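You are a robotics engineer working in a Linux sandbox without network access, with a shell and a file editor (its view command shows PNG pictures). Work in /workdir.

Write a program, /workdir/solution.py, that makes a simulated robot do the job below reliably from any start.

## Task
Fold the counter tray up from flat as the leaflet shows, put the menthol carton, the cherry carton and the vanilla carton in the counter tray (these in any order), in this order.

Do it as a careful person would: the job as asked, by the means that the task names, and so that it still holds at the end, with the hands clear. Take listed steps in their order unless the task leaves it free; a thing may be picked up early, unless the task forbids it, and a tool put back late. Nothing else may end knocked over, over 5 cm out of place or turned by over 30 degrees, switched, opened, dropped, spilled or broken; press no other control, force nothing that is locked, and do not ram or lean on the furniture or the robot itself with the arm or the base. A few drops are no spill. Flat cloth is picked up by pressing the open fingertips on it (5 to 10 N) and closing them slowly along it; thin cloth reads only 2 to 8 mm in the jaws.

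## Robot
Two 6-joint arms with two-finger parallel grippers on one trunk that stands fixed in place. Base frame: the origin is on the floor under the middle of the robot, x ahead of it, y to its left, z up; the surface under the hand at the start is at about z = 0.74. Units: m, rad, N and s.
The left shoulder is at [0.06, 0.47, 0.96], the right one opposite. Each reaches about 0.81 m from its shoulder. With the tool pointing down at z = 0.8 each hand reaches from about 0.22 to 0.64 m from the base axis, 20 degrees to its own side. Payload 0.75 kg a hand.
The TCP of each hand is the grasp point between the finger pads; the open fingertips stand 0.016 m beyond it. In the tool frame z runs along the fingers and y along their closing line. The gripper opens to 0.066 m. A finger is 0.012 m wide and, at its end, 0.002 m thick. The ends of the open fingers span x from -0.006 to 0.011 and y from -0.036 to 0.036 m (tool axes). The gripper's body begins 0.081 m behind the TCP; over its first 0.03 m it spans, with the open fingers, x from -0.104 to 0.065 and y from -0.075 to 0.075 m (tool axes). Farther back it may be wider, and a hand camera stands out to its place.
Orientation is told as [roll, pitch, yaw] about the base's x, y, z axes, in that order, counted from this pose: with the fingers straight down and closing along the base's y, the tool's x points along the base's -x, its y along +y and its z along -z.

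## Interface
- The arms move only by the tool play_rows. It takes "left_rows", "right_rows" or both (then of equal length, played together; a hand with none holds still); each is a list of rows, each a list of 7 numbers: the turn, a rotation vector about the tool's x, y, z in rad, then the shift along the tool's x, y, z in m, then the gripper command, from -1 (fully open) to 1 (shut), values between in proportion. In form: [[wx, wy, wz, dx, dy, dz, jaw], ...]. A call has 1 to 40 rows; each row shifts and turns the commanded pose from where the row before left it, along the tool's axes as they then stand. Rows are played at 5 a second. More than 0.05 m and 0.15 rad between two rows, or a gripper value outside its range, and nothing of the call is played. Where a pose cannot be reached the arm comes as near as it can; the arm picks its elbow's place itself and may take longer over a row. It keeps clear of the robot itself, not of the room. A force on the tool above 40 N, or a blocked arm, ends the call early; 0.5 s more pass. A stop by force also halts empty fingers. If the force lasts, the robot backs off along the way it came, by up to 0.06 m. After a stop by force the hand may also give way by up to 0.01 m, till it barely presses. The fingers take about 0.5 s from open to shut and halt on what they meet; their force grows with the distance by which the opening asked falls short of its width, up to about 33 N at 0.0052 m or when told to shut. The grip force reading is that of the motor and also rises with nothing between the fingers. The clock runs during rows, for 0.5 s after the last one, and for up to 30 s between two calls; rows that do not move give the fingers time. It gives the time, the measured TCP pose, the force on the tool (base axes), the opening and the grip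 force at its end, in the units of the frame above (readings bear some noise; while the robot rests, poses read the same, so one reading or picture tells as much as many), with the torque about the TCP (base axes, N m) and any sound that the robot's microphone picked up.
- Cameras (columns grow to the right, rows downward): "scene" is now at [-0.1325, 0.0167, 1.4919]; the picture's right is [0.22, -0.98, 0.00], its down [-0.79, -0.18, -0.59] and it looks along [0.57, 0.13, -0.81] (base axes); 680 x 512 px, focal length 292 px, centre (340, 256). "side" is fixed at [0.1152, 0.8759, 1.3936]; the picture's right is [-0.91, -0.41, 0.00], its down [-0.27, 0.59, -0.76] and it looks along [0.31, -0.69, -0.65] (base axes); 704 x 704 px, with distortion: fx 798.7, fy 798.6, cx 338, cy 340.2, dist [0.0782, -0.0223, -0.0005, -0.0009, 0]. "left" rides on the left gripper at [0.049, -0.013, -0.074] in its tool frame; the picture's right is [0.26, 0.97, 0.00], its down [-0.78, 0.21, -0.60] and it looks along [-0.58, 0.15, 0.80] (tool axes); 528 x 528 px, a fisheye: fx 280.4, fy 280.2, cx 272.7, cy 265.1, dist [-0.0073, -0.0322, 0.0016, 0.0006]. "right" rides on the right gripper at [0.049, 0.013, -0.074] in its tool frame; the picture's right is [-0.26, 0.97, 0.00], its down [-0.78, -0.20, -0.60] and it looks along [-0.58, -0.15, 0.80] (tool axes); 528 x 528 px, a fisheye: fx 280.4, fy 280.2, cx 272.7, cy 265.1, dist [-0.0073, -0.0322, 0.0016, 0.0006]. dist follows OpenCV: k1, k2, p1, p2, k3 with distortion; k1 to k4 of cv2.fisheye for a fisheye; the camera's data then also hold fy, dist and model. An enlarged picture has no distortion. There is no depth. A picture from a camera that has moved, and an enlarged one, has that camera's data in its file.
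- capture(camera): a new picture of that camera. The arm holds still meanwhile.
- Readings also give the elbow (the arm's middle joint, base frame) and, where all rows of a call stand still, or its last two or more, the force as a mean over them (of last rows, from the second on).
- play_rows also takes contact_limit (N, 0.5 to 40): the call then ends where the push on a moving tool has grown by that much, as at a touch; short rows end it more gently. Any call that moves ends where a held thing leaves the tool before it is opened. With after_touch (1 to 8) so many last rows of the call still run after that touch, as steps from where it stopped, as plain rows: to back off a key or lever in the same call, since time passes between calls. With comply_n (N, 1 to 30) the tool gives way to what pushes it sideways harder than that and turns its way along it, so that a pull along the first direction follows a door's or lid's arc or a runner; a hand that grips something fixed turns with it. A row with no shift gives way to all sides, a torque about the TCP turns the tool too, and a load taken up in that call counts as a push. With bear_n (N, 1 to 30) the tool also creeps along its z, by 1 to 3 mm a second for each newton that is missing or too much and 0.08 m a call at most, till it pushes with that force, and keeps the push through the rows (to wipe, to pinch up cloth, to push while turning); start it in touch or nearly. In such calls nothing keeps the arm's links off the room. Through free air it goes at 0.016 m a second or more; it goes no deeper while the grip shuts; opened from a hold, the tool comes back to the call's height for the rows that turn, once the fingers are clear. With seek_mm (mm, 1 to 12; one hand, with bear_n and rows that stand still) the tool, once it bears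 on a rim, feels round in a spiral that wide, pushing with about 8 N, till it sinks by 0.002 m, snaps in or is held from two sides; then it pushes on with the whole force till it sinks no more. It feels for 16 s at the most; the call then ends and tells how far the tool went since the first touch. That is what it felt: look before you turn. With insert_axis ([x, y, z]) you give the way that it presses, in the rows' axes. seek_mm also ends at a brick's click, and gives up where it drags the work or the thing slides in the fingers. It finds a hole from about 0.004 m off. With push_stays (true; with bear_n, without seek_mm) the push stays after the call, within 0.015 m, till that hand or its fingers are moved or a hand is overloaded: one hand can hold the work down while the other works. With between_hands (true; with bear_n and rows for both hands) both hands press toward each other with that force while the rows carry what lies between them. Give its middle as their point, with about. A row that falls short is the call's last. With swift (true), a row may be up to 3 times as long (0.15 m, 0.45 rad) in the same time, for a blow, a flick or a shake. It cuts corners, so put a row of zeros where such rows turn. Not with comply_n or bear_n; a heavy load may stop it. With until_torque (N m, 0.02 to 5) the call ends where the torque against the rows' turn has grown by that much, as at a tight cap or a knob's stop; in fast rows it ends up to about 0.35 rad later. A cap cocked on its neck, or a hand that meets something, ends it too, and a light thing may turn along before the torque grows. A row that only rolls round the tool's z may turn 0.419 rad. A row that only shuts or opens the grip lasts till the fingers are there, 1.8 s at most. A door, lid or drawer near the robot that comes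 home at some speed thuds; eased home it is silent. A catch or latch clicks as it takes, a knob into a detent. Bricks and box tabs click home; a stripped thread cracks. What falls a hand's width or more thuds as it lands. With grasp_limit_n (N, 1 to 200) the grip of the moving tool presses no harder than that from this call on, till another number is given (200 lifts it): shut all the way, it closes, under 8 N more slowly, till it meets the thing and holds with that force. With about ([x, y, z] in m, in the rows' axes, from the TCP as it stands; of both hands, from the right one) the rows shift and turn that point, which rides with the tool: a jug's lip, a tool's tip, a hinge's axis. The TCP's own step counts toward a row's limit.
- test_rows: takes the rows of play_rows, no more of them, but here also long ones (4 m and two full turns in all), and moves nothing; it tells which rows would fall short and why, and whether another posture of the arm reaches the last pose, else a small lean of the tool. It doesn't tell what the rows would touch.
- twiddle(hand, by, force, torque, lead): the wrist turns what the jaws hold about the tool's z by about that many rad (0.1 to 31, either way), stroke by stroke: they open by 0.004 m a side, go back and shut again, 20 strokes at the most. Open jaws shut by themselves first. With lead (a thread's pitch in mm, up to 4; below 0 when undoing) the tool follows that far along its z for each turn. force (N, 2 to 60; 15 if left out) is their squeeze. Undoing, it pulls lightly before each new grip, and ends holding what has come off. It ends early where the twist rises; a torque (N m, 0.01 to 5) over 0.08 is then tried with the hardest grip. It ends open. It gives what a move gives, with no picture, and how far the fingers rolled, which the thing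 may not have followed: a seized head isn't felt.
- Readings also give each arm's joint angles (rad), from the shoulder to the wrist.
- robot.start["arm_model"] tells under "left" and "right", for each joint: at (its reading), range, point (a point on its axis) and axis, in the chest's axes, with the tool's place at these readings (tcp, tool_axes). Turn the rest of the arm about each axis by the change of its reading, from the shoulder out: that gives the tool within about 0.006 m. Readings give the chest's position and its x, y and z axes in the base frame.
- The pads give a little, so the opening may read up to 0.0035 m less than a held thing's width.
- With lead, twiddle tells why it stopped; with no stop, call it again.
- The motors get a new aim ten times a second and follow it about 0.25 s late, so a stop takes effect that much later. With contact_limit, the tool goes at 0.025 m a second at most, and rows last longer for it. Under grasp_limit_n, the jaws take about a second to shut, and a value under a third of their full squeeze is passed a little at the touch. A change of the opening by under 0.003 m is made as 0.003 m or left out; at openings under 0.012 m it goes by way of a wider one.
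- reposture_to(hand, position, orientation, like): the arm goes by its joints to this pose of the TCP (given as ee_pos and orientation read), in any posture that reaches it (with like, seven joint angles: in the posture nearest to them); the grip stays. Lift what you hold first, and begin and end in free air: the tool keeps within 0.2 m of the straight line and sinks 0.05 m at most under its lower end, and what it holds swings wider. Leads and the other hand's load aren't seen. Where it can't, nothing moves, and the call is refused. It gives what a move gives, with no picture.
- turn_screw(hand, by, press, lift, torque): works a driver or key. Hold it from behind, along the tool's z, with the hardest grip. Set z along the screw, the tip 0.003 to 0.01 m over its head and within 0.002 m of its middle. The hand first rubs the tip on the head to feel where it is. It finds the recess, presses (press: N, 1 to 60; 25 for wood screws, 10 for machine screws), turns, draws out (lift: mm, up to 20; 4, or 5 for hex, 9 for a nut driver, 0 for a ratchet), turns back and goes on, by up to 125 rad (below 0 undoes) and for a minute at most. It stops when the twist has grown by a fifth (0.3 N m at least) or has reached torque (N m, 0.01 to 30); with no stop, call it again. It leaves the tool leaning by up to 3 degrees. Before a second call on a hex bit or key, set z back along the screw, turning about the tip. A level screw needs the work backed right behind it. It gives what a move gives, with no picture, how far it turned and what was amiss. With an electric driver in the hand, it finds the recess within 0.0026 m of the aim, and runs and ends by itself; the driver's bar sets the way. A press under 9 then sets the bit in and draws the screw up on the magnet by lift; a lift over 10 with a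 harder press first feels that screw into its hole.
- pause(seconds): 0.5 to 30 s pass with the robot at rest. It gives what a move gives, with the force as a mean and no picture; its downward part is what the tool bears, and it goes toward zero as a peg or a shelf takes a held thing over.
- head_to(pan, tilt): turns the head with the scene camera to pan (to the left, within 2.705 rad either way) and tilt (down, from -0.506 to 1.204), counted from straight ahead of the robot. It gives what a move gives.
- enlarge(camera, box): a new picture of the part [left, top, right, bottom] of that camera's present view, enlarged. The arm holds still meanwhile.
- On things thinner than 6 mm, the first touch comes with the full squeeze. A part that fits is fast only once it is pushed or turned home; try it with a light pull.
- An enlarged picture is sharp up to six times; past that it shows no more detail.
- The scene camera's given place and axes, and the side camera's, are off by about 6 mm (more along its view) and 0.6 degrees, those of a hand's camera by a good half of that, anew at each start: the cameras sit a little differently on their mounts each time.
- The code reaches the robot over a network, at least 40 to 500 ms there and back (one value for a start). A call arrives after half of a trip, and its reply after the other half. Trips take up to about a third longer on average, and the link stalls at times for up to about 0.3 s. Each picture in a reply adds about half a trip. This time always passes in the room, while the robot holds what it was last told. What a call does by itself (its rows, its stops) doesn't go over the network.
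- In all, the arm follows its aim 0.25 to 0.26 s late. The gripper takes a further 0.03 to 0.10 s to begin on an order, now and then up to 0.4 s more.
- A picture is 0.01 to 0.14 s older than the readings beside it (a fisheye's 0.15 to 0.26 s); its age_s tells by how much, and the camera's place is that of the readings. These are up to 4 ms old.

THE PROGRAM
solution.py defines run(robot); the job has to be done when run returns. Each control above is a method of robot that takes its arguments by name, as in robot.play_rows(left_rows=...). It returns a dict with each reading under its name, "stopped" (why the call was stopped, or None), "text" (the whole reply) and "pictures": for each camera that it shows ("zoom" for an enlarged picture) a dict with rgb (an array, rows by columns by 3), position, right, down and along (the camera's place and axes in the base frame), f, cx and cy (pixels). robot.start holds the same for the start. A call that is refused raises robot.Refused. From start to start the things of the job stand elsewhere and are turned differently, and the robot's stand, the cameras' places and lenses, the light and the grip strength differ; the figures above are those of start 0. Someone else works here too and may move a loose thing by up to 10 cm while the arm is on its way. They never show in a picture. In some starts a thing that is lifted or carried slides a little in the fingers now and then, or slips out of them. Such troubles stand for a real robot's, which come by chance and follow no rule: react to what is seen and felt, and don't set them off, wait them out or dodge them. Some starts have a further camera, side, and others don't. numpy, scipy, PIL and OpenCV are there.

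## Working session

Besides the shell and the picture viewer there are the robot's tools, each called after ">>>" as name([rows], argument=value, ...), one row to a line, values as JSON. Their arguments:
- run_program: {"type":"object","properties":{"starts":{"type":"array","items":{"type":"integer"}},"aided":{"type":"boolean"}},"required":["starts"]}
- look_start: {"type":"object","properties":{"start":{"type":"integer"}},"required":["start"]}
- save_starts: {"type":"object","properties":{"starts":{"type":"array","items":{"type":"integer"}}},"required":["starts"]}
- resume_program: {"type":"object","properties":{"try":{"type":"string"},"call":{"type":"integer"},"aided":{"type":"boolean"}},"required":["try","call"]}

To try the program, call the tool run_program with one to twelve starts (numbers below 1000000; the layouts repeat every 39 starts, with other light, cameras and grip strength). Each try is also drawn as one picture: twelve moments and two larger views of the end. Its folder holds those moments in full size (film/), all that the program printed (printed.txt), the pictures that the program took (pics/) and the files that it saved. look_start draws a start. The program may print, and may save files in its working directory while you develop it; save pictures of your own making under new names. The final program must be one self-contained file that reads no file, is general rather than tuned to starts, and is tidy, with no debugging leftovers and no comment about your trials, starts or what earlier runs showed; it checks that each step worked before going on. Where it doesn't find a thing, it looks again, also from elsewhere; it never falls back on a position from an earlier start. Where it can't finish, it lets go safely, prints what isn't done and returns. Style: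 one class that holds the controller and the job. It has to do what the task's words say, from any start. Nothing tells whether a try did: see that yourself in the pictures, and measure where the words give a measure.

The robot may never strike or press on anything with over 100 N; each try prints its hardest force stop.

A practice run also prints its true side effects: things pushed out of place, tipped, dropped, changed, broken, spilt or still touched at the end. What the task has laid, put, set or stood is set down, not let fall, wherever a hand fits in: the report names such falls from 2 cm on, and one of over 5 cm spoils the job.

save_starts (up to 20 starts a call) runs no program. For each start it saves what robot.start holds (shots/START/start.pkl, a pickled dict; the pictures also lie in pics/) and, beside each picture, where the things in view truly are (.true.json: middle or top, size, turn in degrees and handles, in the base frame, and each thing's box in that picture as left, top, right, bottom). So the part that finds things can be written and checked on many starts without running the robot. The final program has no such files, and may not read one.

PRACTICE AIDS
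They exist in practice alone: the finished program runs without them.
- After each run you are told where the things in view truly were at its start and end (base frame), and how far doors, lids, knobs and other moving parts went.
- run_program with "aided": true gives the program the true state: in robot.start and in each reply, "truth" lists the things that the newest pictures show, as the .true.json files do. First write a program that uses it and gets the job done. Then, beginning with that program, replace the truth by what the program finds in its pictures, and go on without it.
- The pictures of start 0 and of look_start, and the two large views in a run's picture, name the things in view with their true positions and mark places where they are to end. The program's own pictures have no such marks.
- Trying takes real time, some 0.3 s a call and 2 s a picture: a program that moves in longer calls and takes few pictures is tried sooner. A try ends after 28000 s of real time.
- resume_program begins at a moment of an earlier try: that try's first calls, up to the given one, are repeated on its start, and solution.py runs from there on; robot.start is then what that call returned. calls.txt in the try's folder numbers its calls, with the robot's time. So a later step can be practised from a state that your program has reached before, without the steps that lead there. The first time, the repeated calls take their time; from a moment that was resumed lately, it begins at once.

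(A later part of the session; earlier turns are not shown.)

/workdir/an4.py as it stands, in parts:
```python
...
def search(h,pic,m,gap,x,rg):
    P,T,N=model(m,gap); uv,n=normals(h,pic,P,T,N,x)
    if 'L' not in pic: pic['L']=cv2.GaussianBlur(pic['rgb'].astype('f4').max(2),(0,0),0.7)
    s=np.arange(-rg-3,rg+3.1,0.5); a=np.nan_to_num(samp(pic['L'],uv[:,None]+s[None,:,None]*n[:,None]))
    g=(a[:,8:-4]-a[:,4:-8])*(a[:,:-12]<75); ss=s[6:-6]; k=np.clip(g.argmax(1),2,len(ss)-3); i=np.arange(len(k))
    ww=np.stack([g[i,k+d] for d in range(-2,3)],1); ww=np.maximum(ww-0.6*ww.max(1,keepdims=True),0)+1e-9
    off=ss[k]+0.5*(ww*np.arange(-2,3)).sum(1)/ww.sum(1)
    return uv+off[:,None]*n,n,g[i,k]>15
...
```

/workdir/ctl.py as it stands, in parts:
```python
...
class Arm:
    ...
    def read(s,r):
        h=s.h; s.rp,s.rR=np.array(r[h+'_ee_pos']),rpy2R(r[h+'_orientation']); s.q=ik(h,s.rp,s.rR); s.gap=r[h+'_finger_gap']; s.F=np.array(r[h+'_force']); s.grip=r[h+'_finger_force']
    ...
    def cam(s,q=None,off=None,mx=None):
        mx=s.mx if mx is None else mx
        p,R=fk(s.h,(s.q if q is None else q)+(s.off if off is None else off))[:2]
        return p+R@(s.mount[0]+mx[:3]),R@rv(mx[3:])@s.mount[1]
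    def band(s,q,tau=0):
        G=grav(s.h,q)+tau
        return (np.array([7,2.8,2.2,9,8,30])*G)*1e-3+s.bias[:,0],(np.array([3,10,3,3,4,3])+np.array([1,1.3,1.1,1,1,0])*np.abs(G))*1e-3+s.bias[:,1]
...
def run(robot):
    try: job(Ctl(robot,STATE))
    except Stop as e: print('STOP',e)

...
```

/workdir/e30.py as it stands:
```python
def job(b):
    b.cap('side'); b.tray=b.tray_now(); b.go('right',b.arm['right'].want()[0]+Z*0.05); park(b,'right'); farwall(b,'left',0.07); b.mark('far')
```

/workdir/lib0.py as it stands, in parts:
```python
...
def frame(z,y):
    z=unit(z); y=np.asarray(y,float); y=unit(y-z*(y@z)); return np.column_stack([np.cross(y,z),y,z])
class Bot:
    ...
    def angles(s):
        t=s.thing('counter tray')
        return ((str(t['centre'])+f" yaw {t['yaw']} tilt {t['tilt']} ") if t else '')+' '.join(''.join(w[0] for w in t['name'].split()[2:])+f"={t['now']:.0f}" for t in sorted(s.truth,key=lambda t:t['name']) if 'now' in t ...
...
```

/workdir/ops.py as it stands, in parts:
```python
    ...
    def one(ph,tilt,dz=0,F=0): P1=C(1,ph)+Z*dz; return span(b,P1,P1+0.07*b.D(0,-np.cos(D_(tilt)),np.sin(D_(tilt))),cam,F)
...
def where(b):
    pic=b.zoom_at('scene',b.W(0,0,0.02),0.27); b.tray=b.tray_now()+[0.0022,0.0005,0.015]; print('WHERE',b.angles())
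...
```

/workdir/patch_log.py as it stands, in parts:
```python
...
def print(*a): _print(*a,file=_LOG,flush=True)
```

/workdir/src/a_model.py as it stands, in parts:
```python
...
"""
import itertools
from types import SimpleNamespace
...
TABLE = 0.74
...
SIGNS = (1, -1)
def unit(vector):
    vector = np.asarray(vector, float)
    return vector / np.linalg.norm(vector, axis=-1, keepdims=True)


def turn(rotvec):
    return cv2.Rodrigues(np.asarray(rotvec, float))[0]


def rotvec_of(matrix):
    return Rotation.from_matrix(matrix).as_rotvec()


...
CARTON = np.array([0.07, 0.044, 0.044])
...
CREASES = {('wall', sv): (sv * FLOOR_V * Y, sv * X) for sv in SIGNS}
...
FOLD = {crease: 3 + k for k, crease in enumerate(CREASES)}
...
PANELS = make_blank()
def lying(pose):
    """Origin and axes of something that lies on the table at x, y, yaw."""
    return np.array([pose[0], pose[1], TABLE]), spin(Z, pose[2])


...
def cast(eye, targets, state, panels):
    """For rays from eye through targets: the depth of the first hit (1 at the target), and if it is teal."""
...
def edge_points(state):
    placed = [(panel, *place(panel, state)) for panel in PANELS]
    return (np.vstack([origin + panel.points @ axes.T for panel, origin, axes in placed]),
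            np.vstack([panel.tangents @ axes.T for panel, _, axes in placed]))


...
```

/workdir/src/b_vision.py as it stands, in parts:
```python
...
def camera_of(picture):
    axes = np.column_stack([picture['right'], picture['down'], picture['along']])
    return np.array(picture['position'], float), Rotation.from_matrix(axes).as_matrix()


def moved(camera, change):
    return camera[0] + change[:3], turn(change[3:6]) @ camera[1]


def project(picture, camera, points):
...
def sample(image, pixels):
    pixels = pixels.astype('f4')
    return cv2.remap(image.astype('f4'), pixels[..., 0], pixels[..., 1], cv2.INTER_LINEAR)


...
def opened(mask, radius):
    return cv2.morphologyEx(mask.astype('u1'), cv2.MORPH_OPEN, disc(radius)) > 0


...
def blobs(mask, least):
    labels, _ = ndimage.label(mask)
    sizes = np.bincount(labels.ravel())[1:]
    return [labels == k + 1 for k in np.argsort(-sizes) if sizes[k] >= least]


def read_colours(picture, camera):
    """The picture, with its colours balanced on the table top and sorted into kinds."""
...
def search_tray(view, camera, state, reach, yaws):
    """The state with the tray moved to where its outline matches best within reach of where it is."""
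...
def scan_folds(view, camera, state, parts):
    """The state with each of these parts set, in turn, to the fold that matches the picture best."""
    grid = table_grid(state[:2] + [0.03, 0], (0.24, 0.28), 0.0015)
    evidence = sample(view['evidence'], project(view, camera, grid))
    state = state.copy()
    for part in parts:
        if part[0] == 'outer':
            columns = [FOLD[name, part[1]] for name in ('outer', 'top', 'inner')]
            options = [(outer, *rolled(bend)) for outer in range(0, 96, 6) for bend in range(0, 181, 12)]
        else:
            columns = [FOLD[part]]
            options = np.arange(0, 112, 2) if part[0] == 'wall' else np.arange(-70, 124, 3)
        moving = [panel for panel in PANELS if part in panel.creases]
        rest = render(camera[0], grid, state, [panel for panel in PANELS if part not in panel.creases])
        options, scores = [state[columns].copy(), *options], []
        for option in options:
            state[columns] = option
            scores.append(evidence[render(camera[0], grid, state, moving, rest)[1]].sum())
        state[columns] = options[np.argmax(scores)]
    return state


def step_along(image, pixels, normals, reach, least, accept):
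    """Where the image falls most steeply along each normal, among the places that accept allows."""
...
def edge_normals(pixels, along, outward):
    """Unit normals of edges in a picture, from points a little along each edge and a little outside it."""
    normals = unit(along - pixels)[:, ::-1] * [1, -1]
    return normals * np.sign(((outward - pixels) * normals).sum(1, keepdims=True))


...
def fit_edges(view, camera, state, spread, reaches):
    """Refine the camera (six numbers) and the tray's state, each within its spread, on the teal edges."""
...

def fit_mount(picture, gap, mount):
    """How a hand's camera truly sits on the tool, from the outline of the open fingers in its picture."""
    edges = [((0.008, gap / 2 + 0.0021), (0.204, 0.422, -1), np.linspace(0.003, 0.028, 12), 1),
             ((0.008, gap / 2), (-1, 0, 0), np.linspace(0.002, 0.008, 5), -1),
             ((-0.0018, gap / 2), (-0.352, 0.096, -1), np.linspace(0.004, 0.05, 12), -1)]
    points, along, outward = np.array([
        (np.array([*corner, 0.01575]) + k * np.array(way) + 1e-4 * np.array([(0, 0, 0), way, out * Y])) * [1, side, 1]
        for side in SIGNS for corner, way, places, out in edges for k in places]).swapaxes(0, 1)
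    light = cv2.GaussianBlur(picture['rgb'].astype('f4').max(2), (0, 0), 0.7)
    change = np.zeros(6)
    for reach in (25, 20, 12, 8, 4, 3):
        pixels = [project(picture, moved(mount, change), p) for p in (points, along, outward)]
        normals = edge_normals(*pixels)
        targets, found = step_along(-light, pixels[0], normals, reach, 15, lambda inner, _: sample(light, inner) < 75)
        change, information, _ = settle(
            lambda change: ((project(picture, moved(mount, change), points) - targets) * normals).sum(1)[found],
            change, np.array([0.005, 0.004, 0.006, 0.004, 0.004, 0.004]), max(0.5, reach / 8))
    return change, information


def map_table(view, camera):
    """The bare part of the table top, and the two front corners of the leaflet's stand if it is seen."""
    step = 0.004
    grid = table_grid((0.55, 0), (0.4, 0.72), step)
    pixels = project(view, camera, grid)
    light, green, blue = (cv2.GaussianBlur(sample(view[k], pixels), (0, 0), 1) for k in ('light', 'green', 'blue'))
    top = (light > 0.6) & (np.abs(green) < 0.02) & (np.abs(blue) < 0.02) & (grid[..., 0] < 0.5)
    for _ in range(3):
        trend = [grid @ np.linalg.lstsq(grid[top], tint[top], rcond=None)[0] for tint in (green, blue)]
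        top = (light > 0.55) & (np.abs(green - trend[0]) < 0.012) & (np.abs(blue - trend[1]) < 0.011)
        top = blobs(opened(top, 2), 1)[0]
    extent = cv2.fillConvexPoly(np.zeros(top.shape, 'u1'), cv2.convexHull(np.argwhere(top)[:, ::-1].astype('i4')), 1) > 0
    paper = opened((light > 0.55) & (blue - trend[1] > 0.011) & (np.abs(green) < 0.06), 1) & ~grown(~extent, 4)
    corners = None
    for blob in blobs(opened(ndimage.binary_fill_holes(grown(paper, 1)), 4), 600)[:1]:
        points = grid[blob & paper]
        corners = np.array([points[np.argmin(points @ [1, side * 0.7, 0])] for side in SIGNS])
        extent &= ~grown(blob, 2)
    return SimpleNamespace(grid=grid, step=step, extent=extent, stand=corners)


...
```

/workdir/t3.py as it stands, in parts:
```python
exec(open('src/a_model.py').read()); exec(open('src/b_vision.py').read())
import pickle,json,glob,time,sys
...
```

View /workdir/v/a.png

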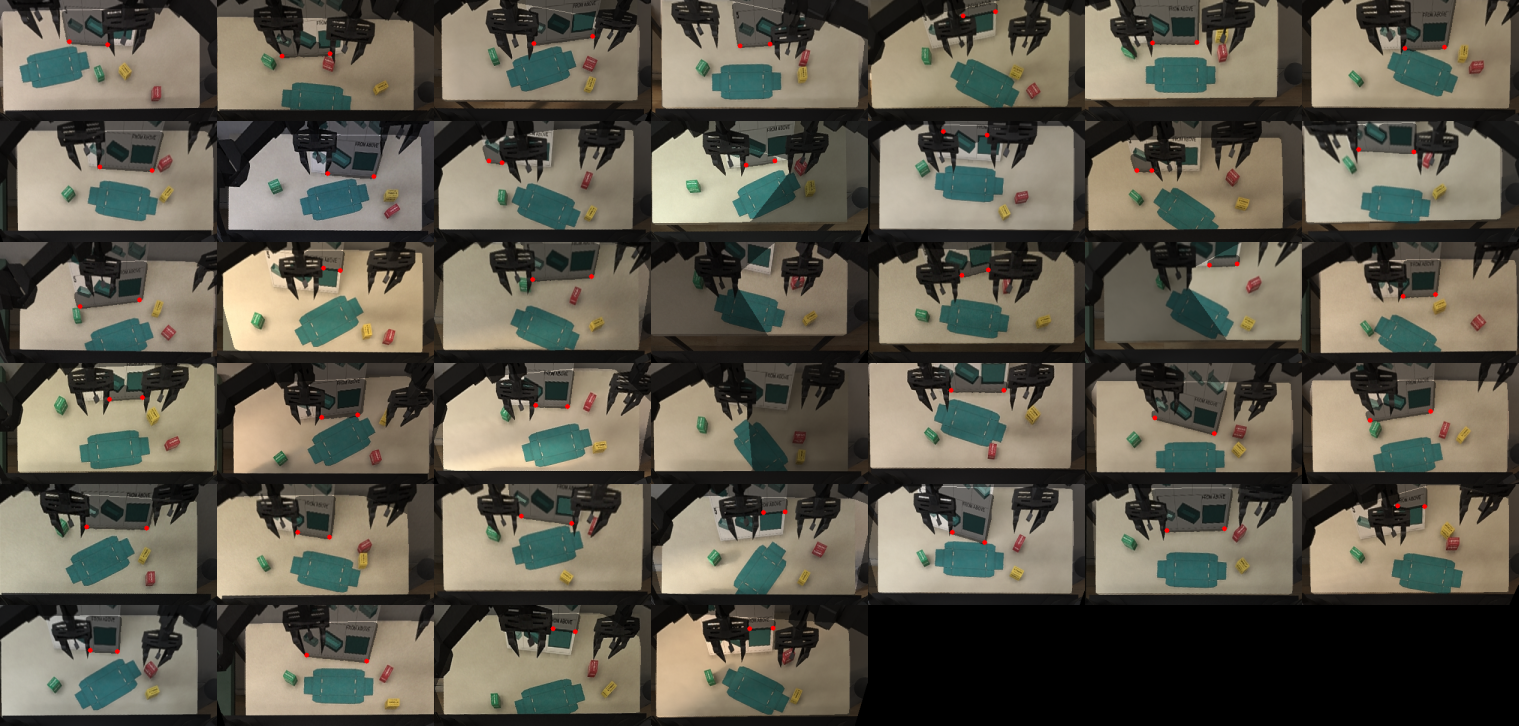

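```bash
cd /workdir; cat e29.py e30.py | head -12; grep -l crease2 e*.py | xargs cat | head; python3 - <<'E'
s=open('src/b_vision.py').read()
s=s.replace("""        top = blobs(opened(top, 2), 1)[0]
""","""        top = np.any([blob for blob in blobs(opened(top, 2), 100) if (blob & middle).any()], 0)
""").replace("""    top = (light > 0.6) & (np.abs(green) < 0.02) & (np.abs(blue) < 0.02) & (grid[..., 0] < 0.5)
""","""    middle = (np.abs(grid - [0.41, 0, TABLE]) < [0.06, 0.4, 1]).all(2)
    top = (light > 0.6) & (np.abs(green) < 0.02) & (np.abs(blue) < 0.02) & middle
""")
open('src/b_vision.py','w').write(s)
E
cat > src/c_arm.py <<'E'
# ---------------------------------------------------------------------------------------------
# The arms. A side is 1 for the left arm and -1 for the right one.

HAND = {1: 'left', -1: 'right'}
DOWN = np.diag([-1., 1, -1])
FLANGE = np.array([[0, 0, 1], [0, 1, 0], [-1, 0, 0.]])
UPPER_ARM, ELBOW_OFFSET, FOREARM, WRIST = np.hypot(0.3, 0.06), np.arctan2(0.06, 0.3), 0.3, 0.2
JOINT_RANGE = np.array([[-3.054, -1.815, 0.035, -3.054, -1.83, -3.054], [3.054, 1.2217, 3.107, 3.054, 2.199, 3.054]])
FINGERTIP = np.array([0.003, 0, 0.01575])
OPEN, TOGETHER, SHUT = 0.066, 0.0007, 0
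# Corners of the gripper's body in the tool frame. Its nose is the part that stands out along -x.
BODY = np.array([(x, s * y, z) for s in SIGNS for x, y, z in (
    (-0.03, 0.077, -0.07), (0.025, 0.077, -0.07), (-0.03, 0.077, -0.1), (0.025, 0.077, -0.1), (0.065, 0.03, -0.066),
    (0.065, 0.03, -0.1), (-0.03, 0.03, -0.07), (-0.065, 0.025, -0.081), (-0.104, 0.025, -0.081), (-0.125, 0.025, -0.12),
    (-0.04, 0.04, -0.15), (0.04, 0.04, -0.15), (-0.04, 0.04, -0.22), (0.04, 0.04, -0.22))])


def shoulder(side):
    return np.array([0.06, 0.47 * side, 0.96])


def forward(side, q):
    """TCP, tool axes, elbow and wrist for six joint angles."""
    waist = turn(-side * q[0] * Z)
    elbow = shoulder(side) + waist @ turn((q[1] + ELBOW_OFFSET) * Y) @ Z * UPPER_ARM
    forearm = waist @ turn((q[1] + q[2] - np.pi / 2) * Y)
    wrist = elbow + forearm[:, 0] * FOREARM
    axes = forearm @ turn(-side * q[3] * X) @ turn(q[4] * Y) @ turn(-side * q[5] * X) @ FLANGE
    return wrist + WRIST * axes[:, 2], axes, elbow, wrist


def inverse(side, position, axes):
    """The elbow-up joint angles of a tool pose, or None beyond the arm's length."""
    wrist = position - WRIST * axes[:, 2] - shoulder(side)
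    length = np.linalg.norm(wrist)
    if length > UPPER_ARM + FOREARM - 1e-4:
        return None
    heading, rise = np.arctan2(wrist[1], wrist[0]), np.arcsin(wrist[2] / length)
    bend = [np.arccos((a ** 2 + length ** 2 - b ** 2) / (2 * a * length))
            for a, b in ((UPPER_ARM, FOREARM), (FOREARM, UPPER_ARM))]
    lift, pitch = np.pi / 2 - rise - bend[0] - ELBOW_OFFSET, bend[1] - rise
    rest = (turn(heading * Z) @ turn(pitch * Y)).T @ axes @ FLANGE.T
    return np.array([-side * heading, lift, pitch - lift + np.pi / 2, -side * np.arctan2(rest[1, 0], -rest[2, 0]),
                     np.arccos(np.clip(rest[0, 0], -1, 1)), -side * np.arctan2(rest[0, 1], rest[0, 2])])


def joint_torques(side, q, force=0 * Z, lever=0 * Z):
    """Torques that bear the arm's weight and push with a force at a lever from the TCP."""
    offset = forward(side, q)[1].T @ lever

    def work(q):
        position, axes, elbow, wrist = forward(side, q)
        hand = wrist + axes @ [-0.012, 0, 0.085]
        return np.array([9.81 * (0.93 * elbow + 0.45 * wrist + 0.9 * hand)[2], force @ (position + axes @ offset)])

    return (np.array([work(q + 1e-6 * step) for step in np.eye(6)]) - work(q)).T / 1e-6


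def aim(tip, axes, gap, finger=0 * Z, force=0 * Z):
    """A waypoint: the tip of the finger on the side that finger points to, or else the middle between the tips."""
    offset = FINGERTIP + Y * np.sign(axes[:, 1] @ finger) * gap / 2
    return SimpleNamespace(position=tip - axes @ offset, tip=tip, axes=axes, gap=gap, force=force)


def varied(point, shift=0 * Z, **changes):
    return SimpleNamespace(**{**vars(point), 'position': point.position + shift, 'tip': point.tip + shift, **changes})


def reachable(side, point):
    q = inverse(side, point.position, point.axes)
    return q is not None and q[4] > 0.15 and (q > JOINT_RANGE[0] + 0.06).all() and (q < JOINT_RANGE[1] - 0.06).all()


def between(start, end, step, angle):
    """Poses from just after start up to end, on a straight line, in steps no longer than these."""
    swing = rotvec_of(start[1].T @ end[1])
    count = max(1, int(np.ceil(max(np.linalg.norm(end[0] - start[0]) / step, np.linalg.norm(swing) / angle))))
    return [(start[0] + (end[0] - start[0]) * k, start[1] @ turn(swing * k)) for k in np.arange(1, count + 1) / count]


def line(start, end, step=0.015):
    poses = between((start.position, start.axes), (end.position, end.axes), step, 0.11)
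    return [varied(end, position - end.position, axes=axes) for position, axes in poses]


def swing(side, start, end):
    """A straight way on which the tool turns as its joints would, so that none runs into a limit."""
    first, last = (inverse(side, point.position, point.axes) for point in (start, end))
    if first is None or last is None:
        raise RuntimeError(f'the {HAND[side]} hand cannot reach that far')
    count = 1 + int(max(np.abs(last - first).max() / 0.1, np.linalg.norm(end.position - start.position) / 0.035))
    return [varied(end, (start.position - end.position) * (1 - k), axes=forward(side, first + (last - first) * k)[1])
            for k in np.arange(1, count + 1) / count]


def hull(point):
    """Points that outline the hand at a waypoint."""
    fingers = [(x, s * (point.gap / 2 + y), z) for s in SIGNS for x, y, z in (
        (0.003, 0.002, 0.016), (0.003, 0.008, 0.002), (0.003, 0.014, -0.012), (-0.02, 0.026, -0.04), (0.02, 0.026, -0.04))]
    return point.position + np.vstack([fingers, BODY]) @ point.axes.T


def apart(first, second):
    return np.linalg.norm(hull(first)[:, None] - hull(second), axis=2).min()


def local(pose, points):
    origin, axes = lying(pose)
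    return (points - origin) @ axes


E
cat > src/d_control.py <<'E'
# ---------------------------------------------------------------------------------------------

class TrayJob:
    """The controller of the two arms, and the job. A step that goes wrong raises RuntimeError."""

    def __init__(self, robot):
        self.robot = robot
        self.arms = {side: SimpleNamespace(
            offsets=np.zeros(6), load=np.zeros(6), bias=np.c_[[0, 0, 0, 3e-3, 2e-3, -2e-3], np.zeros(6)],
            doubt=np.array([np.diag(pair) ** 2e0 * 1e-6 for pair in ((2, 1), (3, 2), (3, 1.5), (3, 1), (3, 1), (4, 1))]),
            grips=None) for side in SIGNS}
        self.heard = ''
        self.note(robot.start)
        self.scene, self.scene_change = None, np.zeros(6)
        self.sightings, self.placements = [], []
        self.tray, self.bench, self.table, self.cartons = None, None, None, {}
        self.done, self.tries, self.wall_bias = set(), {}, {sv: 0 for sv in SIGNS}

    # -- Moving the arms ----------------------------------------------------------------------

    def note(self, reply):
        if 'left_ee_pos' in reply:
            for side, arm in self.arms.items():
                hand = HAND[side]
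                axes = Rotation.from_euler('xyz', reply[hand + '_orientation']).as_matrix() @ DOWN
                q = inverse(side, np.array(reply[hand + '_ee_pos']), axes)
                arm.q = np.delete(reply[hand + '_joint angles'], 2) if q is None else q
                arm.gap, arm.push = reply[hand + '_finger_gap'], reply[hand + '_force'][2]
        self.heard += ' '.join(row for row in reply['text'].split('\n') if row.startswith('heard'))
        return reply

    def here(self, side, gap=None, finger=0 * Z):
        """The waypoint at which the hand truly is."""
        arm = self.arms[side]
        position, axes = forward(side, arm.q + arm.offsets)[:2]
        point = aim(0 * Z, axes, arm.aim.gap if gap is None else gap, finger)
        return varied(point, position - point.position)

    def give(self, side, q, torques):
        """How far each joint sags under these torques, and the half width of its friction band."""
        bias = self.arms[side].bias
        return (np.array([7, 2.8, 2.2, 9, 8, 30]) * torques * 1e-3 + bias[:, 0],
                (np.array([3, 10, 3, 3, 4, 3]) + np.array([1, 1.3, 1.1, 1, 1, 0]) * np.abs(torques)) * 1e-3 + bias[:, 1])

    def plan(self, side, path, free):
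        """Joint commands that lead the soft joints along a path, allowing for sag, friction and pushes."""
        arm = self.arms[side]
        goals = [inverse(side, point.position, point.axes) for point in path]
        if any(goal is None or (np.abs(goal - np.clip(goal, *JOINT_RANGE)) > 0.01).any() for goal in goals):
            raise RuntimeError(f'the {HAND[side]} hand cannot reach that far')
        q, commands = arm.q if free else arm.goal, [arm.command]
        arm.run, arm.travel = np.zeros(6), 0
        for point, goal in zip(path, np.array(goals) - arm.offsets):
            weight, load = joint_torques(side, goal, point.force, point.tip - point.position)
            sag, friction = self.give(side, goal, weight + load)
            move = np.where(np.abs(goal - q) > 4e-4, goal - q, (load - arm.load) * 1e-3)
            moving = np.abs(move) > 4e-4
            arm.run = np.where(moving, move + arm.run * (move * arm.run > 0), arm.run)
            arm.travel += np.abs(move).max()
            q = np.where(moving, goal, q)
            resting = np.clip(commands[-1], q + sag - friction, q + sag + friction)
            commands.append(np.clip(np.where(moving, q + sag + np.sign(move) * friction, resting), *JOINT_RANGE))
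            arm.load, arm.goal = load, goal
        return commands

    def learn(self, side):
        """Kalman update of each joint's sag and friction from where a move through free air has ended."""
        arm = self.arms[side]
        sag, friction = self.give(side, arm.q, joint_torques(side, arm.q)[0])
        misses = arm.command - arm.q - sag - np.sign(arm.run) * friction
        arm.doubt[:, 0, 0] += min(arm.travel, 1) * 0.003 ** 2
        for joint in np.flatnonzero((np.abs(arm.run) > 0.012) & (np.abs(misses) < 0.02)):
            row, doubt = np.array([1, np.sign(arm.run[joint])]), arm.doubt[joint]
            gain = doubt @ row / (row @ doubt @ row + 0.002 ** 2)
            arm.bias[joint] += gain * misses[joint]
            doubt -= np.outer(gain, row @ doubt)

    def play(self, paths, free=False, **options):
        """Move the hands along their waypoints together; free tells that they touch nothing on the way."""
        count = max(map(len, paths.values()))
        paths = {side: list(path) + [path[-1]] * (count - len(path)) for side, path in paths.items()}
        poses = {side: [forward(side, q)[:2] for q in self.plan(side, path, free)] for side, path in paths.items()}
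        steps = []
        for k in range(count):
            parts = max(len(between(*pose[k:k + 2], 0.049, 0.148)) for pose in poses.values())
            steps += [(k, part / parts, (part + 1) / parts) for part in range(parts)]

        def pose_at(side, k, share):
            (start, axes), (end, last) = poses[side][k:k + 2]
            return start + (end - start) * share, axes @ turn(rotvec_of(axes.T @ last) * share)

        def row(side, k, first, last):
            (start, axes), (end, turned) = pose_at(side, k, first), pose_at(side, k, last)
            jaw = np.clip(1 - 2 * paths[side][k].gap / OPEN, -1, 1)
            return np.r_[rotvec_of(axes.T @ turned), (end - start) @ axes, jaw].tolist()

        for first in range(0, len(steps), 40):
            batch = steps[first:first + 40]
            reply = self.note(self.robot.play_rows(
                **{HAND[side] + '_rows': [row(side, *step) for step in batch] for side in paths}, **options))
            for side in paths:
                self.arms[side].command = inverse(side, *pose_at(side, *batch[-1][::2]))
                self.arms[side].aim = paths[side][batch[-1][0]]
            if reply['stopped'] or 'out of reach' in reply['text']:
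                return self.go_on(reply, paths, batch, free)
        for side in paths if free else ():
            self.learn(side)

    def go_on(self, reply, paths, batch, free):
        """After a stop: finish the move if a card merely yielded in the jaws, else give the step up."""
        aims = {side: [arm.aim] for side, arm in self.arms.items()}
        for side in SIGNS:
            self.take_stock(side)
        row = re.search(r'stopped in row (\d+)', reply['text'])
        carrying = any(arm.grips == 'carton' for arm in self.arms.values())
        if carrying or not row or 'left the tool' not in str(reply['stopped']):
            raise RuntimeError(f'the move was stopped ({reply["stopped"] or "out of reach"})')
        for side in SIGNS:
            self.anchor(side)
        k = batch[min(int(row[1]), len(batch) - 1)][0]
        self.play({**aims, **{side: path[k:] for side, path in paths.items()}}, free)

    def take_stock(self, side):
        """Go on from the measured pose when the arm's command is no longer known."""
        arm = self.arms[side]
        arm.command = arm.q + self.give(side, arm.q, joint_torques(side, arm.q)[0])[0]
        arm.goal, arm.load, arm.aim = arm.q, np.zeros(6), self.here(side)

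    def anchor(self, side):
        """Rows are relative, so set the arm's command outright now and then."""
        command = np.clip(self.arms[side].command, *JOINT_RANGE)
        position, axes = forward(side, command)[:2]
        self.note(self.robot.reposture_to(
            hand=HAND[side], position=position.tolist(), like=np.insert(command, 2, 0).tolist(),
            orientation=Rotation.from_matrix(axes @ DOWN).as_euler('xyz').tolist()))

    def go(self, side, point, step=0.015, free=True):
        self.play({side: line(self.arms[side].aim, point, step)}, free)

    def way_to(self, side, point):
        """Up to a height that clears everything on the table, across, and down to the waypoint."""
        flaps = [] if self.tray is None else [self.angle('outer', su) for su in SIGNS]
        height = TABLE + (0.15 if any(15 < flap < 80 for flap in flaps) else 0.1)
        start = self.arms[side].aim
        up, over = (varied(p, Z * max(height - p.position[2], 0), force=0 * Z) for p in (start, point))
        return line(start, up, 0.025) + swing(side, up, over) + line(over, point, 0.025)

    def travel(self, points):
        self.play({side: self.way_to(side, point) for side, point in points.items()}, free=True)

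    def lift(self, sides, height=0.08):
        """Take the pressure off and raise the hands straight up."""
        paths = {}
        for side in sides:
            eased = varied(self.arms[side].aim, 0.002 * Z, force=0 * Z)
            paths[side] = [eased] + line(eased, varied(eased, height * Z))
        self.play(paths)

    def park(self):
        """Both hands to where they hide nothing from the head's camera."""
        self.travel({side: aim(np.array([0.36, 0.46 * side, 0.96]), DOWN, OPEN) for side in SIGNS})
        for side in SIGNS:
            self.anchor(side)

    def press(self, points, force):
        """Lower the fingertips from just above these waypoints and bear down there."""
        self.play({side: line(self.arms[side].aim, varied(point, 0.009 * Z), 0.012) for side, point in points.items()}, True)
        self.play({side: [varied(point, z * Z) for z in (0.005, 0.0015, -0.002)] for side, point in points.items()})
        holds = {side: self.here(side) for side in points}
        asked = dict.fromkeys(points, force)
        for side in points:
            self.arms[side].goal = self.arms[side].q
        for shares in ((0.5, 1), (1,), (1,)):
            self.play({side: [varied(holds[side], force=-Z * asked[side] * k) for k in shares] for side in points})
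            if all(self.arms[side].push > force - 2 for side in points):
                return
            asked = {side: min(asked[side] + force - self.arms[side].push, force + 12) for side in points}
        if any(self.arms[side].push < force / 2 for side in points):
            raise RuntimeError('the fingers found nothing to press on')

    def braced(self, side):
        """The hand's present hold, as a function of a further force that it is to withstand."""
        hold = self.arms[side].aim
        return lambda against=0 * Z: varied(hold, force=hold.force - against)

    def is_clear(self, side, point, but=None):
        """Whether the hand reaches this waypoint and keeps off the robot's platform, the stand and the cartons."""
        points = hull(point)
        if not reachable(side, point) or ((points[:, 0] < 0.185) & (points[:, 2] < 0.89)).any():
            return False
        if points[-len(BODY):, 2].min() < TABLE + 0.06 or self.stand_gap(points).min() < 0.012:
            return False
        return not any((np.abs(local(pose, points)) < CARTON * [0.5, 0.5, 1] + 0.004).all(1).any()
                       for name, pose in self.cartons.items() if name != but)

    def stand_gap(self, points):
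        """Distance of points from the leaflet's stand, a board that leans back from its front edge."""
        if self.table is None or self.table.stand is None:
            return np.ones(len(points))
        ends = self.table.stand
        along = unit(ends[1] - ends[0])
        beside, behind, above = ((points - ends.mean(0)) @ np.c_[along, np.cross(along, Z), Z]).T
        return np.max([np.abs(beside) - np.linalg.norm(ends[1] - ends[0]) / 2, 0.4 * above - behind, above - 0.27], 0)

E
sed -i 's/^import itertools$/import itertools\nimport re/' src/a_model.py; sed -i 's/np.diag(pair) \*\* 2e0 \* 1e-6/np.diag(pair) ** 2 * 1e-6/' src/d_control.py; grep -h -B1 -A1 "heard\|left the tool" runs/069*/log.txt runs/049*/log.txt runs/06[4-8]*/log.txt | cut -c1-220 | head -20
```

```text
def job(b):
    nearwall(b,'right','left',-0.06,0.01); b.mark('near')
def job(b):
    b.cap('side'); b.tray=b.tray_now(); b.go('right',b.arm['right'].want()[0]+Z*0.05); park(b,'right'); farwall(b,'left',0.07); b.mark('far')
def job(b):
    b.cap('side'); b.tray=b.tray_now(); crease2(b,'left','right',-1); crease2(b,'left','right',1); b.mark('walls')
    b.cap('side'); b.tray=b.tray_now(); park(b,'left'); H=holdfloor(b,'right',-0.05); R=tool(b,(1,0,0),20,0,(0,-1,0))[0]
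    ear(b,'left',1,1,ang(b,'back wall'),R); ear(b,'left',1,-1,86,R); b.mark('ears')
    earpinch(b,'left',1,1); earpinch(b,'left',1,-1); b.mark('ears2')
MARK shut 250
   >> heard: click, click
ridge t=433.6 | l tip=[109.8  -0.9  58.4] e=[ 0.9 -0.1  2.4] a=0.4 F=[ 0.  -0.3  7.9] g=20.3 0.4
--
      [0.382, -0.036, 0.741] yaw 87.0 tilt 0 bw=64 lbe=61 lfe=63 rbe=64 rfe=63 riw=14 row=41 rwt=24
   >> stopped in row 4 (left hand): the held thing left the tool; the commanded pose is now the measured one
STOPPED t=257.5 | l tip=[108.3  -5.8  33.4] e=[0. 0. 0.] a=0.0 F=[-0.6  0.9  2.2] g=10.8 2.7 | r tip=[-138.9    1.6   34.1] e=[-1.6 -4.2 -6.7] a=1.3 F=[2.  1.7 0.6] g=26.7 0.1
--
      [0.384, 0.004, 0.741] yaw 89.0 tilt 0 bw=92 fw=92 lbe=-32 lfe=-32 rbe=90 rfe=90 riw=62 row=87 rwt=79
   >> stopped in row 4 (left hand): the held thing left the tool; the commanded pose is now the measured one
STOPPED t=392.8 | l tip=[106.6  -0.8  25.2] e=[0. 0. 0.] a=0.0 F=[-0.4 -0.2  1.2] g=22.1 1.1 | r tip=[-27.2  61.3  20.2] e=[-0.4 -0.2  0.2] a=0.2 F=[-2.4 -4.5  0.4] g=2.2 23.8
--
      [0.384, 0.004, 0.741] yaw 89.0 tilt 0 bw=92 fw=92 lbe=-32 lfe=-32 rbe=89 rfe=89 riw=59 row=87 rwt=81
   >> stopped in row 4 (left hand): the held thing left the tool; the commanded pose is now the measured one
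roll 160 t=393.4 | l tip=[106.5  -1.3  28.8] e=[ 1.2 -1.6  5.5] a=0.6 F=[-4.7  5.5 -1.3] g=22.1 2.5
```

```bash
cd /workdir; python3 - <<'E'
s=open('src/b_vision.py').read()
s=s.replace("""        state[columns] = options[np.argmax(scores)]
""","""        scores[0] += 20
        state[columns] = options[np.argmax(scores)]
""")
s=s.replace('''def fit_mount(''','''def spread_of(camera=(0, 0), pose=(0, 0), folds=0):
    """How far a fit may move the camera's place and aim, the tray's place and yaw, and the folds."""
    return np.r_[np.repeat(camera, 3), pose[0], pose[0], pose[1], np.full(len(FOLD), folds)]


def fit_tray(view, camera, state, parts):
    """Fit the tray's pose and folds to a picture, trying every fold of these parts."""
    fit = fit_edges(view, camera, state, spread_of(pose=(0.01, 3), folds=1), (12, 8, 5))
    for _ in range(2 if parts else 1):
        state = scan_folds(view, camera, fit.state, parts)
        parts = [part for part in parts if np.abs(state - fit.state).max() > 5]
        fit = fit_edges(view, camera, state, spread_of(pose=(0.005, 2), folds=3), (7, 5, 3, 3))
    return fit


def fit_mount(''')
open('src/b_vision.py','w').write(s)
E
cat > vlib.py <<'E'
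exec(open('/workdir/src/a_model.py').read()); exec(open('/workdir/src/b_vision.py').read()); exec(open('/workdir/src/c_arm.py').read())
import pickle,json,glob,time,sys
np.set_printoptions(precision=1,suppress=True,linewidth=200)
def load(f):
    f=f.rsplit('.',1)[0]; p=json.load(open(f+'.json')); p['rgb']=cv2.imread(f+'.png')[...,::-1].copy(); return p
def overlay(v,cam,st):
    im=v['rgb'][...,::-1].copy(); im[~v['clear']]=im[~v['clear']]//2+np.array([60,0,60],'u1')
    P,T=edge_points(st); d,_=cast(cam[0],P,st,PANELS)
    for q in project(v,cam,P[d>0.997]): cv2.circle(im,tuple(np.round(q*4).astype(int).tolist()),2,(0,0,255),-1,cv2.LINE_AA,2)
    return im
PARTS=[c for c in CREASES if c[0] in('wall','ear','outer')]
E
cat > t4.py <<'E'
from vlib import *
fs=['062_start33/pics/197','062_start33/pics/233','064_start33/pics/246','065_start33/pics/239','066_start33/pics/291','067_start33/pics/289','068_start33/pics/302','069_start33/pics/316']
st=np.r_[0.383,0.011,89,60,60,np.zeros(10)]; ch=np.zeros(6); ims=[]; print(list(FOLD))
for k,f in enumerate(fs):
    p=load('runs/'+f+'_zoom.png'); cam=moved(camera_of(p),ch); v=read_colours(p,cam); t0=time.time()
    st=search_tray(v,cam,st,(.12,.12),st[2]+np.arange(-24,25,4)); t1=time.time()
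    fit=fit_tray(v,cam,st,PARTS); st=fit.state
    if k==0:
        st[:3]=0.381,0.011,88; g=fit_edges(v,cam,st,spread_of((.008,.012),folds=3),(20,12,8,5,3,3)); ch=np.r_[g.camera[0]-cam[0],rotvec_of(g.camera[1]@cam[1].T)]; print(ch*1e3); cam=g.camera; fit=g; st=g.state
    print(p['position'],st[:2]*1e3,st[2:],fit.count,round(fit.share,2),f'{t1-t0:.1f} {time.time()-t1:.1f}')
    ims.append(overlay(v,cam,st)[120:410])
cv2.imwrite('v/a.png',np.vstack([np.hstack(ims[k:k+2]) for k in (0,2,4,6)]))
E
python3 t4.py
```

```text
[('wall', 1), ('wall', -1), ('ear', 1, 1), ('ear', 1, -1), ('ear', -1, 1), ('ear', -1, -1), ('outer', 1), ('top', 1), ('inner', 1), ('outer', -1), ('top', -1), ('inner', -1)]
[  0.9   6.1 -20.6   0.6 -18.7  -1.2]
[-0.1246, -0.0081, 1.5006] [381.  11.] [ 88.   89.6  94.6 -33.2 -38.5 -33.4 -38.8  -1.4  -0.1   2.3  -1.2  -0.2   2.6] 447 0.99 0.1 1.8
[-0.125, -0.0082, 1.5005] [399.4   1.5] [ 79.4  89.9  85.6   3.3 -38.8 -33.  -37.8  -1.3   1.7   3.2  -0.1  -0.1   1.8] 396 0.99 0.1 1.8
[-0.1246, -0.0081, 1.5006] [379.6   6.9] [ 90.1  79.3  83.6  82.4  89.  -33.4 -38.3  -1.7   1.5   1.5  -0.8   0.6   1.9] 442 0.99 0.1 1.5
[-0.1246, -0.0081, 1.5006] [381.3   7.6] [ 89.3  78.8  82.3  86.5  89.9 -33.4 -32.3  -1.7   2.1   0.8  -1.1   1.    1.6] 441 0.98 0.1 0.9
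[-0.1246, -0.008, 1.5006] [386.2   6.1] [ 89.1  90.3  92.6  96.4  47.  -32.5 -33.7  51.1  81.6  16.8  -0.7   0.8   1.1] 300 0.92 0.1 1.7
[-0.1248, -0.0081, 1.5005] [382.5   5.4] [ 89.4  86.5  90.4  88.7  48.7 -33.4 -33.7  53.2  79.9   6.2  -0.6   1.7   0.3] 303 0.94 0.1 1.5
[-0.1248, -0.0081, 1.5005] [384.9   8.2] [ 88.5  85.2  90.3  95.6  83.  -33.4 -30.4  90.6  91.8  78.4  -0.8   1.9  -0.5] 295 0.96 0.1 1.5
[-0.1246, -0.0081, 1.5006] [385.8  11.7] [ 88.4  85.7  90.7  96.8  83.  -33.3 -31.4  90.5  93.3  78.8  -1.4   2.2  -0. ] 356 0.96 0.1 0.9
```

View /workdir/v/a.png

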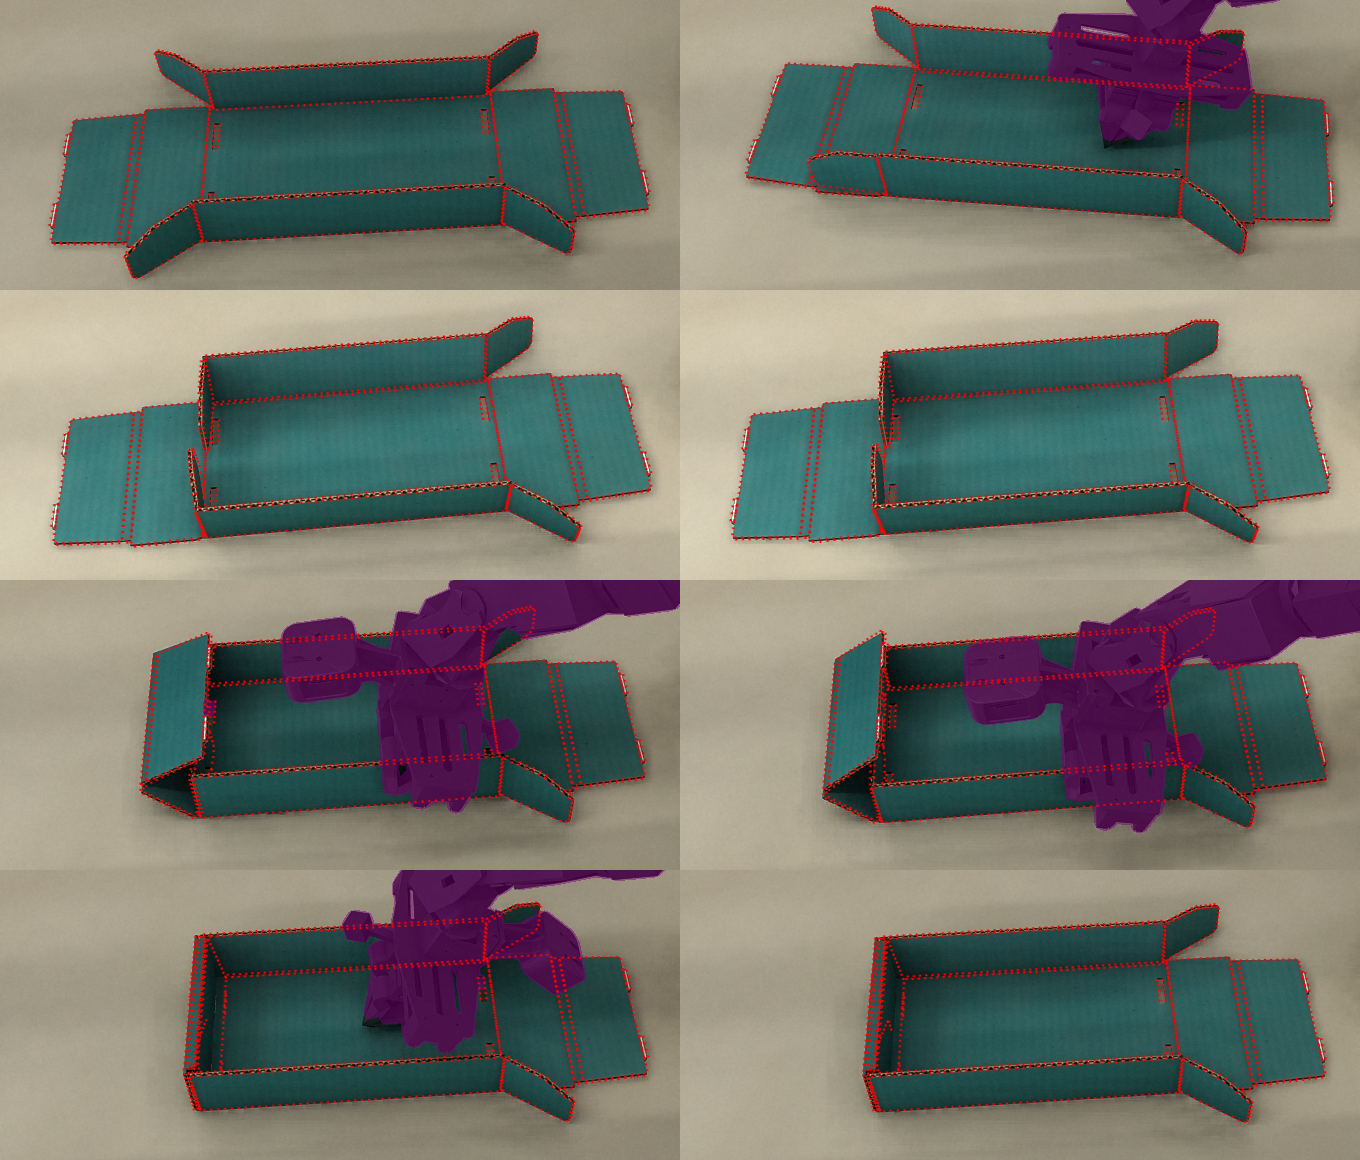

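```bash
cd /workdir; cat > t5.py <<'E'
from vlib import *
import vlib
def resid(v,cam,st):
    points,tangents=edge_points(st); aside=unit(np.cross(tangents,points-cam[0]))*0.0007
    (da,ta),(db,tb)=(cast(cam[0],points+s*aside,st,PANELS) for s in SIGNS); px=project(v,cam,points)
    kept=(ta!=tb)&((1-np.minimum(da,db))*0.9<0.003)&(sample(v['clear'],px[None])[0]>0.99)
    outw=points+aside*np.where(ta,-1,1)[:,None]
    n=edge_normals(*(project(v,cam,p[kept]) for p in(points,points+1e-3*tangents,outw)))
    tg,found=step_along(v['level'],px[kept],n,4,0.05,lambda i,o:(sample(v['teal'],i)>0.5)&(sample(v['clear'],o)>0.99))
    r=((tg-px[kept])*n).sum(1)*900/v['f']
    lab=[(k,tuple(np.round(t,1)),round(p[2]*1e3),) for k,pn in enumerate(PANELS) for p,t in zip(pn.points,pn.tangents)]
    G={}
    for l,x,f,nn in zip([l for l,k in zip(lab,kept) if k],r,found,n):
        if f: G.setdefault(l,[]).append((x,*nn))
    for l,x in G.items():
        if len(x)>=8: m=np.median(x,0); print('  ',PANELS[l[0]].creases[-1:],[float(a) for a in l[1][:2]],l[2],len(x),f'{m[0]:+.2f} n=({m[1]:.1f},{m[2]:.1f})')
p=load('runs/062_start33/pics/197_zoom.png'); cam=camera_of(p); v=read_colours(p,cam)
st=np.r_[0.381,0.011,88,92,93,-33,-38,-33,-38,np.zeros(6)]
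g=fit_edges(v,cam,st,spread_of((.012,.012)),(20,12,8,5,3,3)); print((g.camera[0]-cam[0])*1e3,rotvec_of(g.camera[1]@cam[1].T)*1e3,g.share); resid(v,g.camera,st)
im=cv2.imread('runs/069_start33/pics/312_zoom.png'); im2=cv2.imread('runs/064_start33/pics/216_zoom.png'); cv2.imwrite('v/a.png',np.hstack([im,im2]))
E
python3 t5.py
```

```text
[ 10.9   4.7 -11.9] [ 2.1 -4.8 -0.7] 0.9668874172185431
   [('wall', 1)] [1.0, 0.0] 0 44 -0.95 n=(0.1,1.0)
   [('wall', 1)] [-1.0, 0.0] 0 44 -0.28 n=(-0.1,-1.0)
   [('wall', 1)] [-1.0, 0.0] 3 42 -0.10 n=(0.1,1.0)
   [('outer', 1)] [1.0, 0.0] 3 10 -0.12 n=(-0.1,-1.0)
   [('inner', 1)] [1.0, 0.1] 3 10 -0.47 n=(-0.1,-1.0)
   [('inner', 1)] [0.0, 1.0] 3 22 -0.01 n=(-1.0,-0.2)
   [('inner', 1)] [-1.0, 0.1] 3 10 -0.61 n=(0.0,1.0)
   [('ear', 1, 1)] [-1.0, -0.0] 0 10 -0.83 n=(0.5,0.9)
   [('ear', 1, -1)] [-1.0, 0.0] 3 9 -0.86 n=(-0.5,0.8)
   [('wall', -1)] [-1.0, 0.0] 3 44 -0.28 n=(-0.1,-1.0)
   [('outer', -1)] [-1.0, 0.0] 3 10 -0.11 n=(-0.1,-1.0)
   [('inner', -1)] [-1.0, 0.1] 3 10 -0.22 n=(-0.0,-1.0)
   [('inner', -1)] [0.0, 1.0] 3 22 +0.15 n=(1.0,-0.2)
   [('inner', -1)] [1.0, 0.1] 3 10 -0.69 n=(0.1,1.0)
   [('ear', -1, 1)] [1.0, -0.0] 0 10 -0.52 n=(-0.4,0.9)
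   [('ear', -1, -1)] [1.0, 0.0] 3 9 -0.95 n=(0.6,0.8)
```

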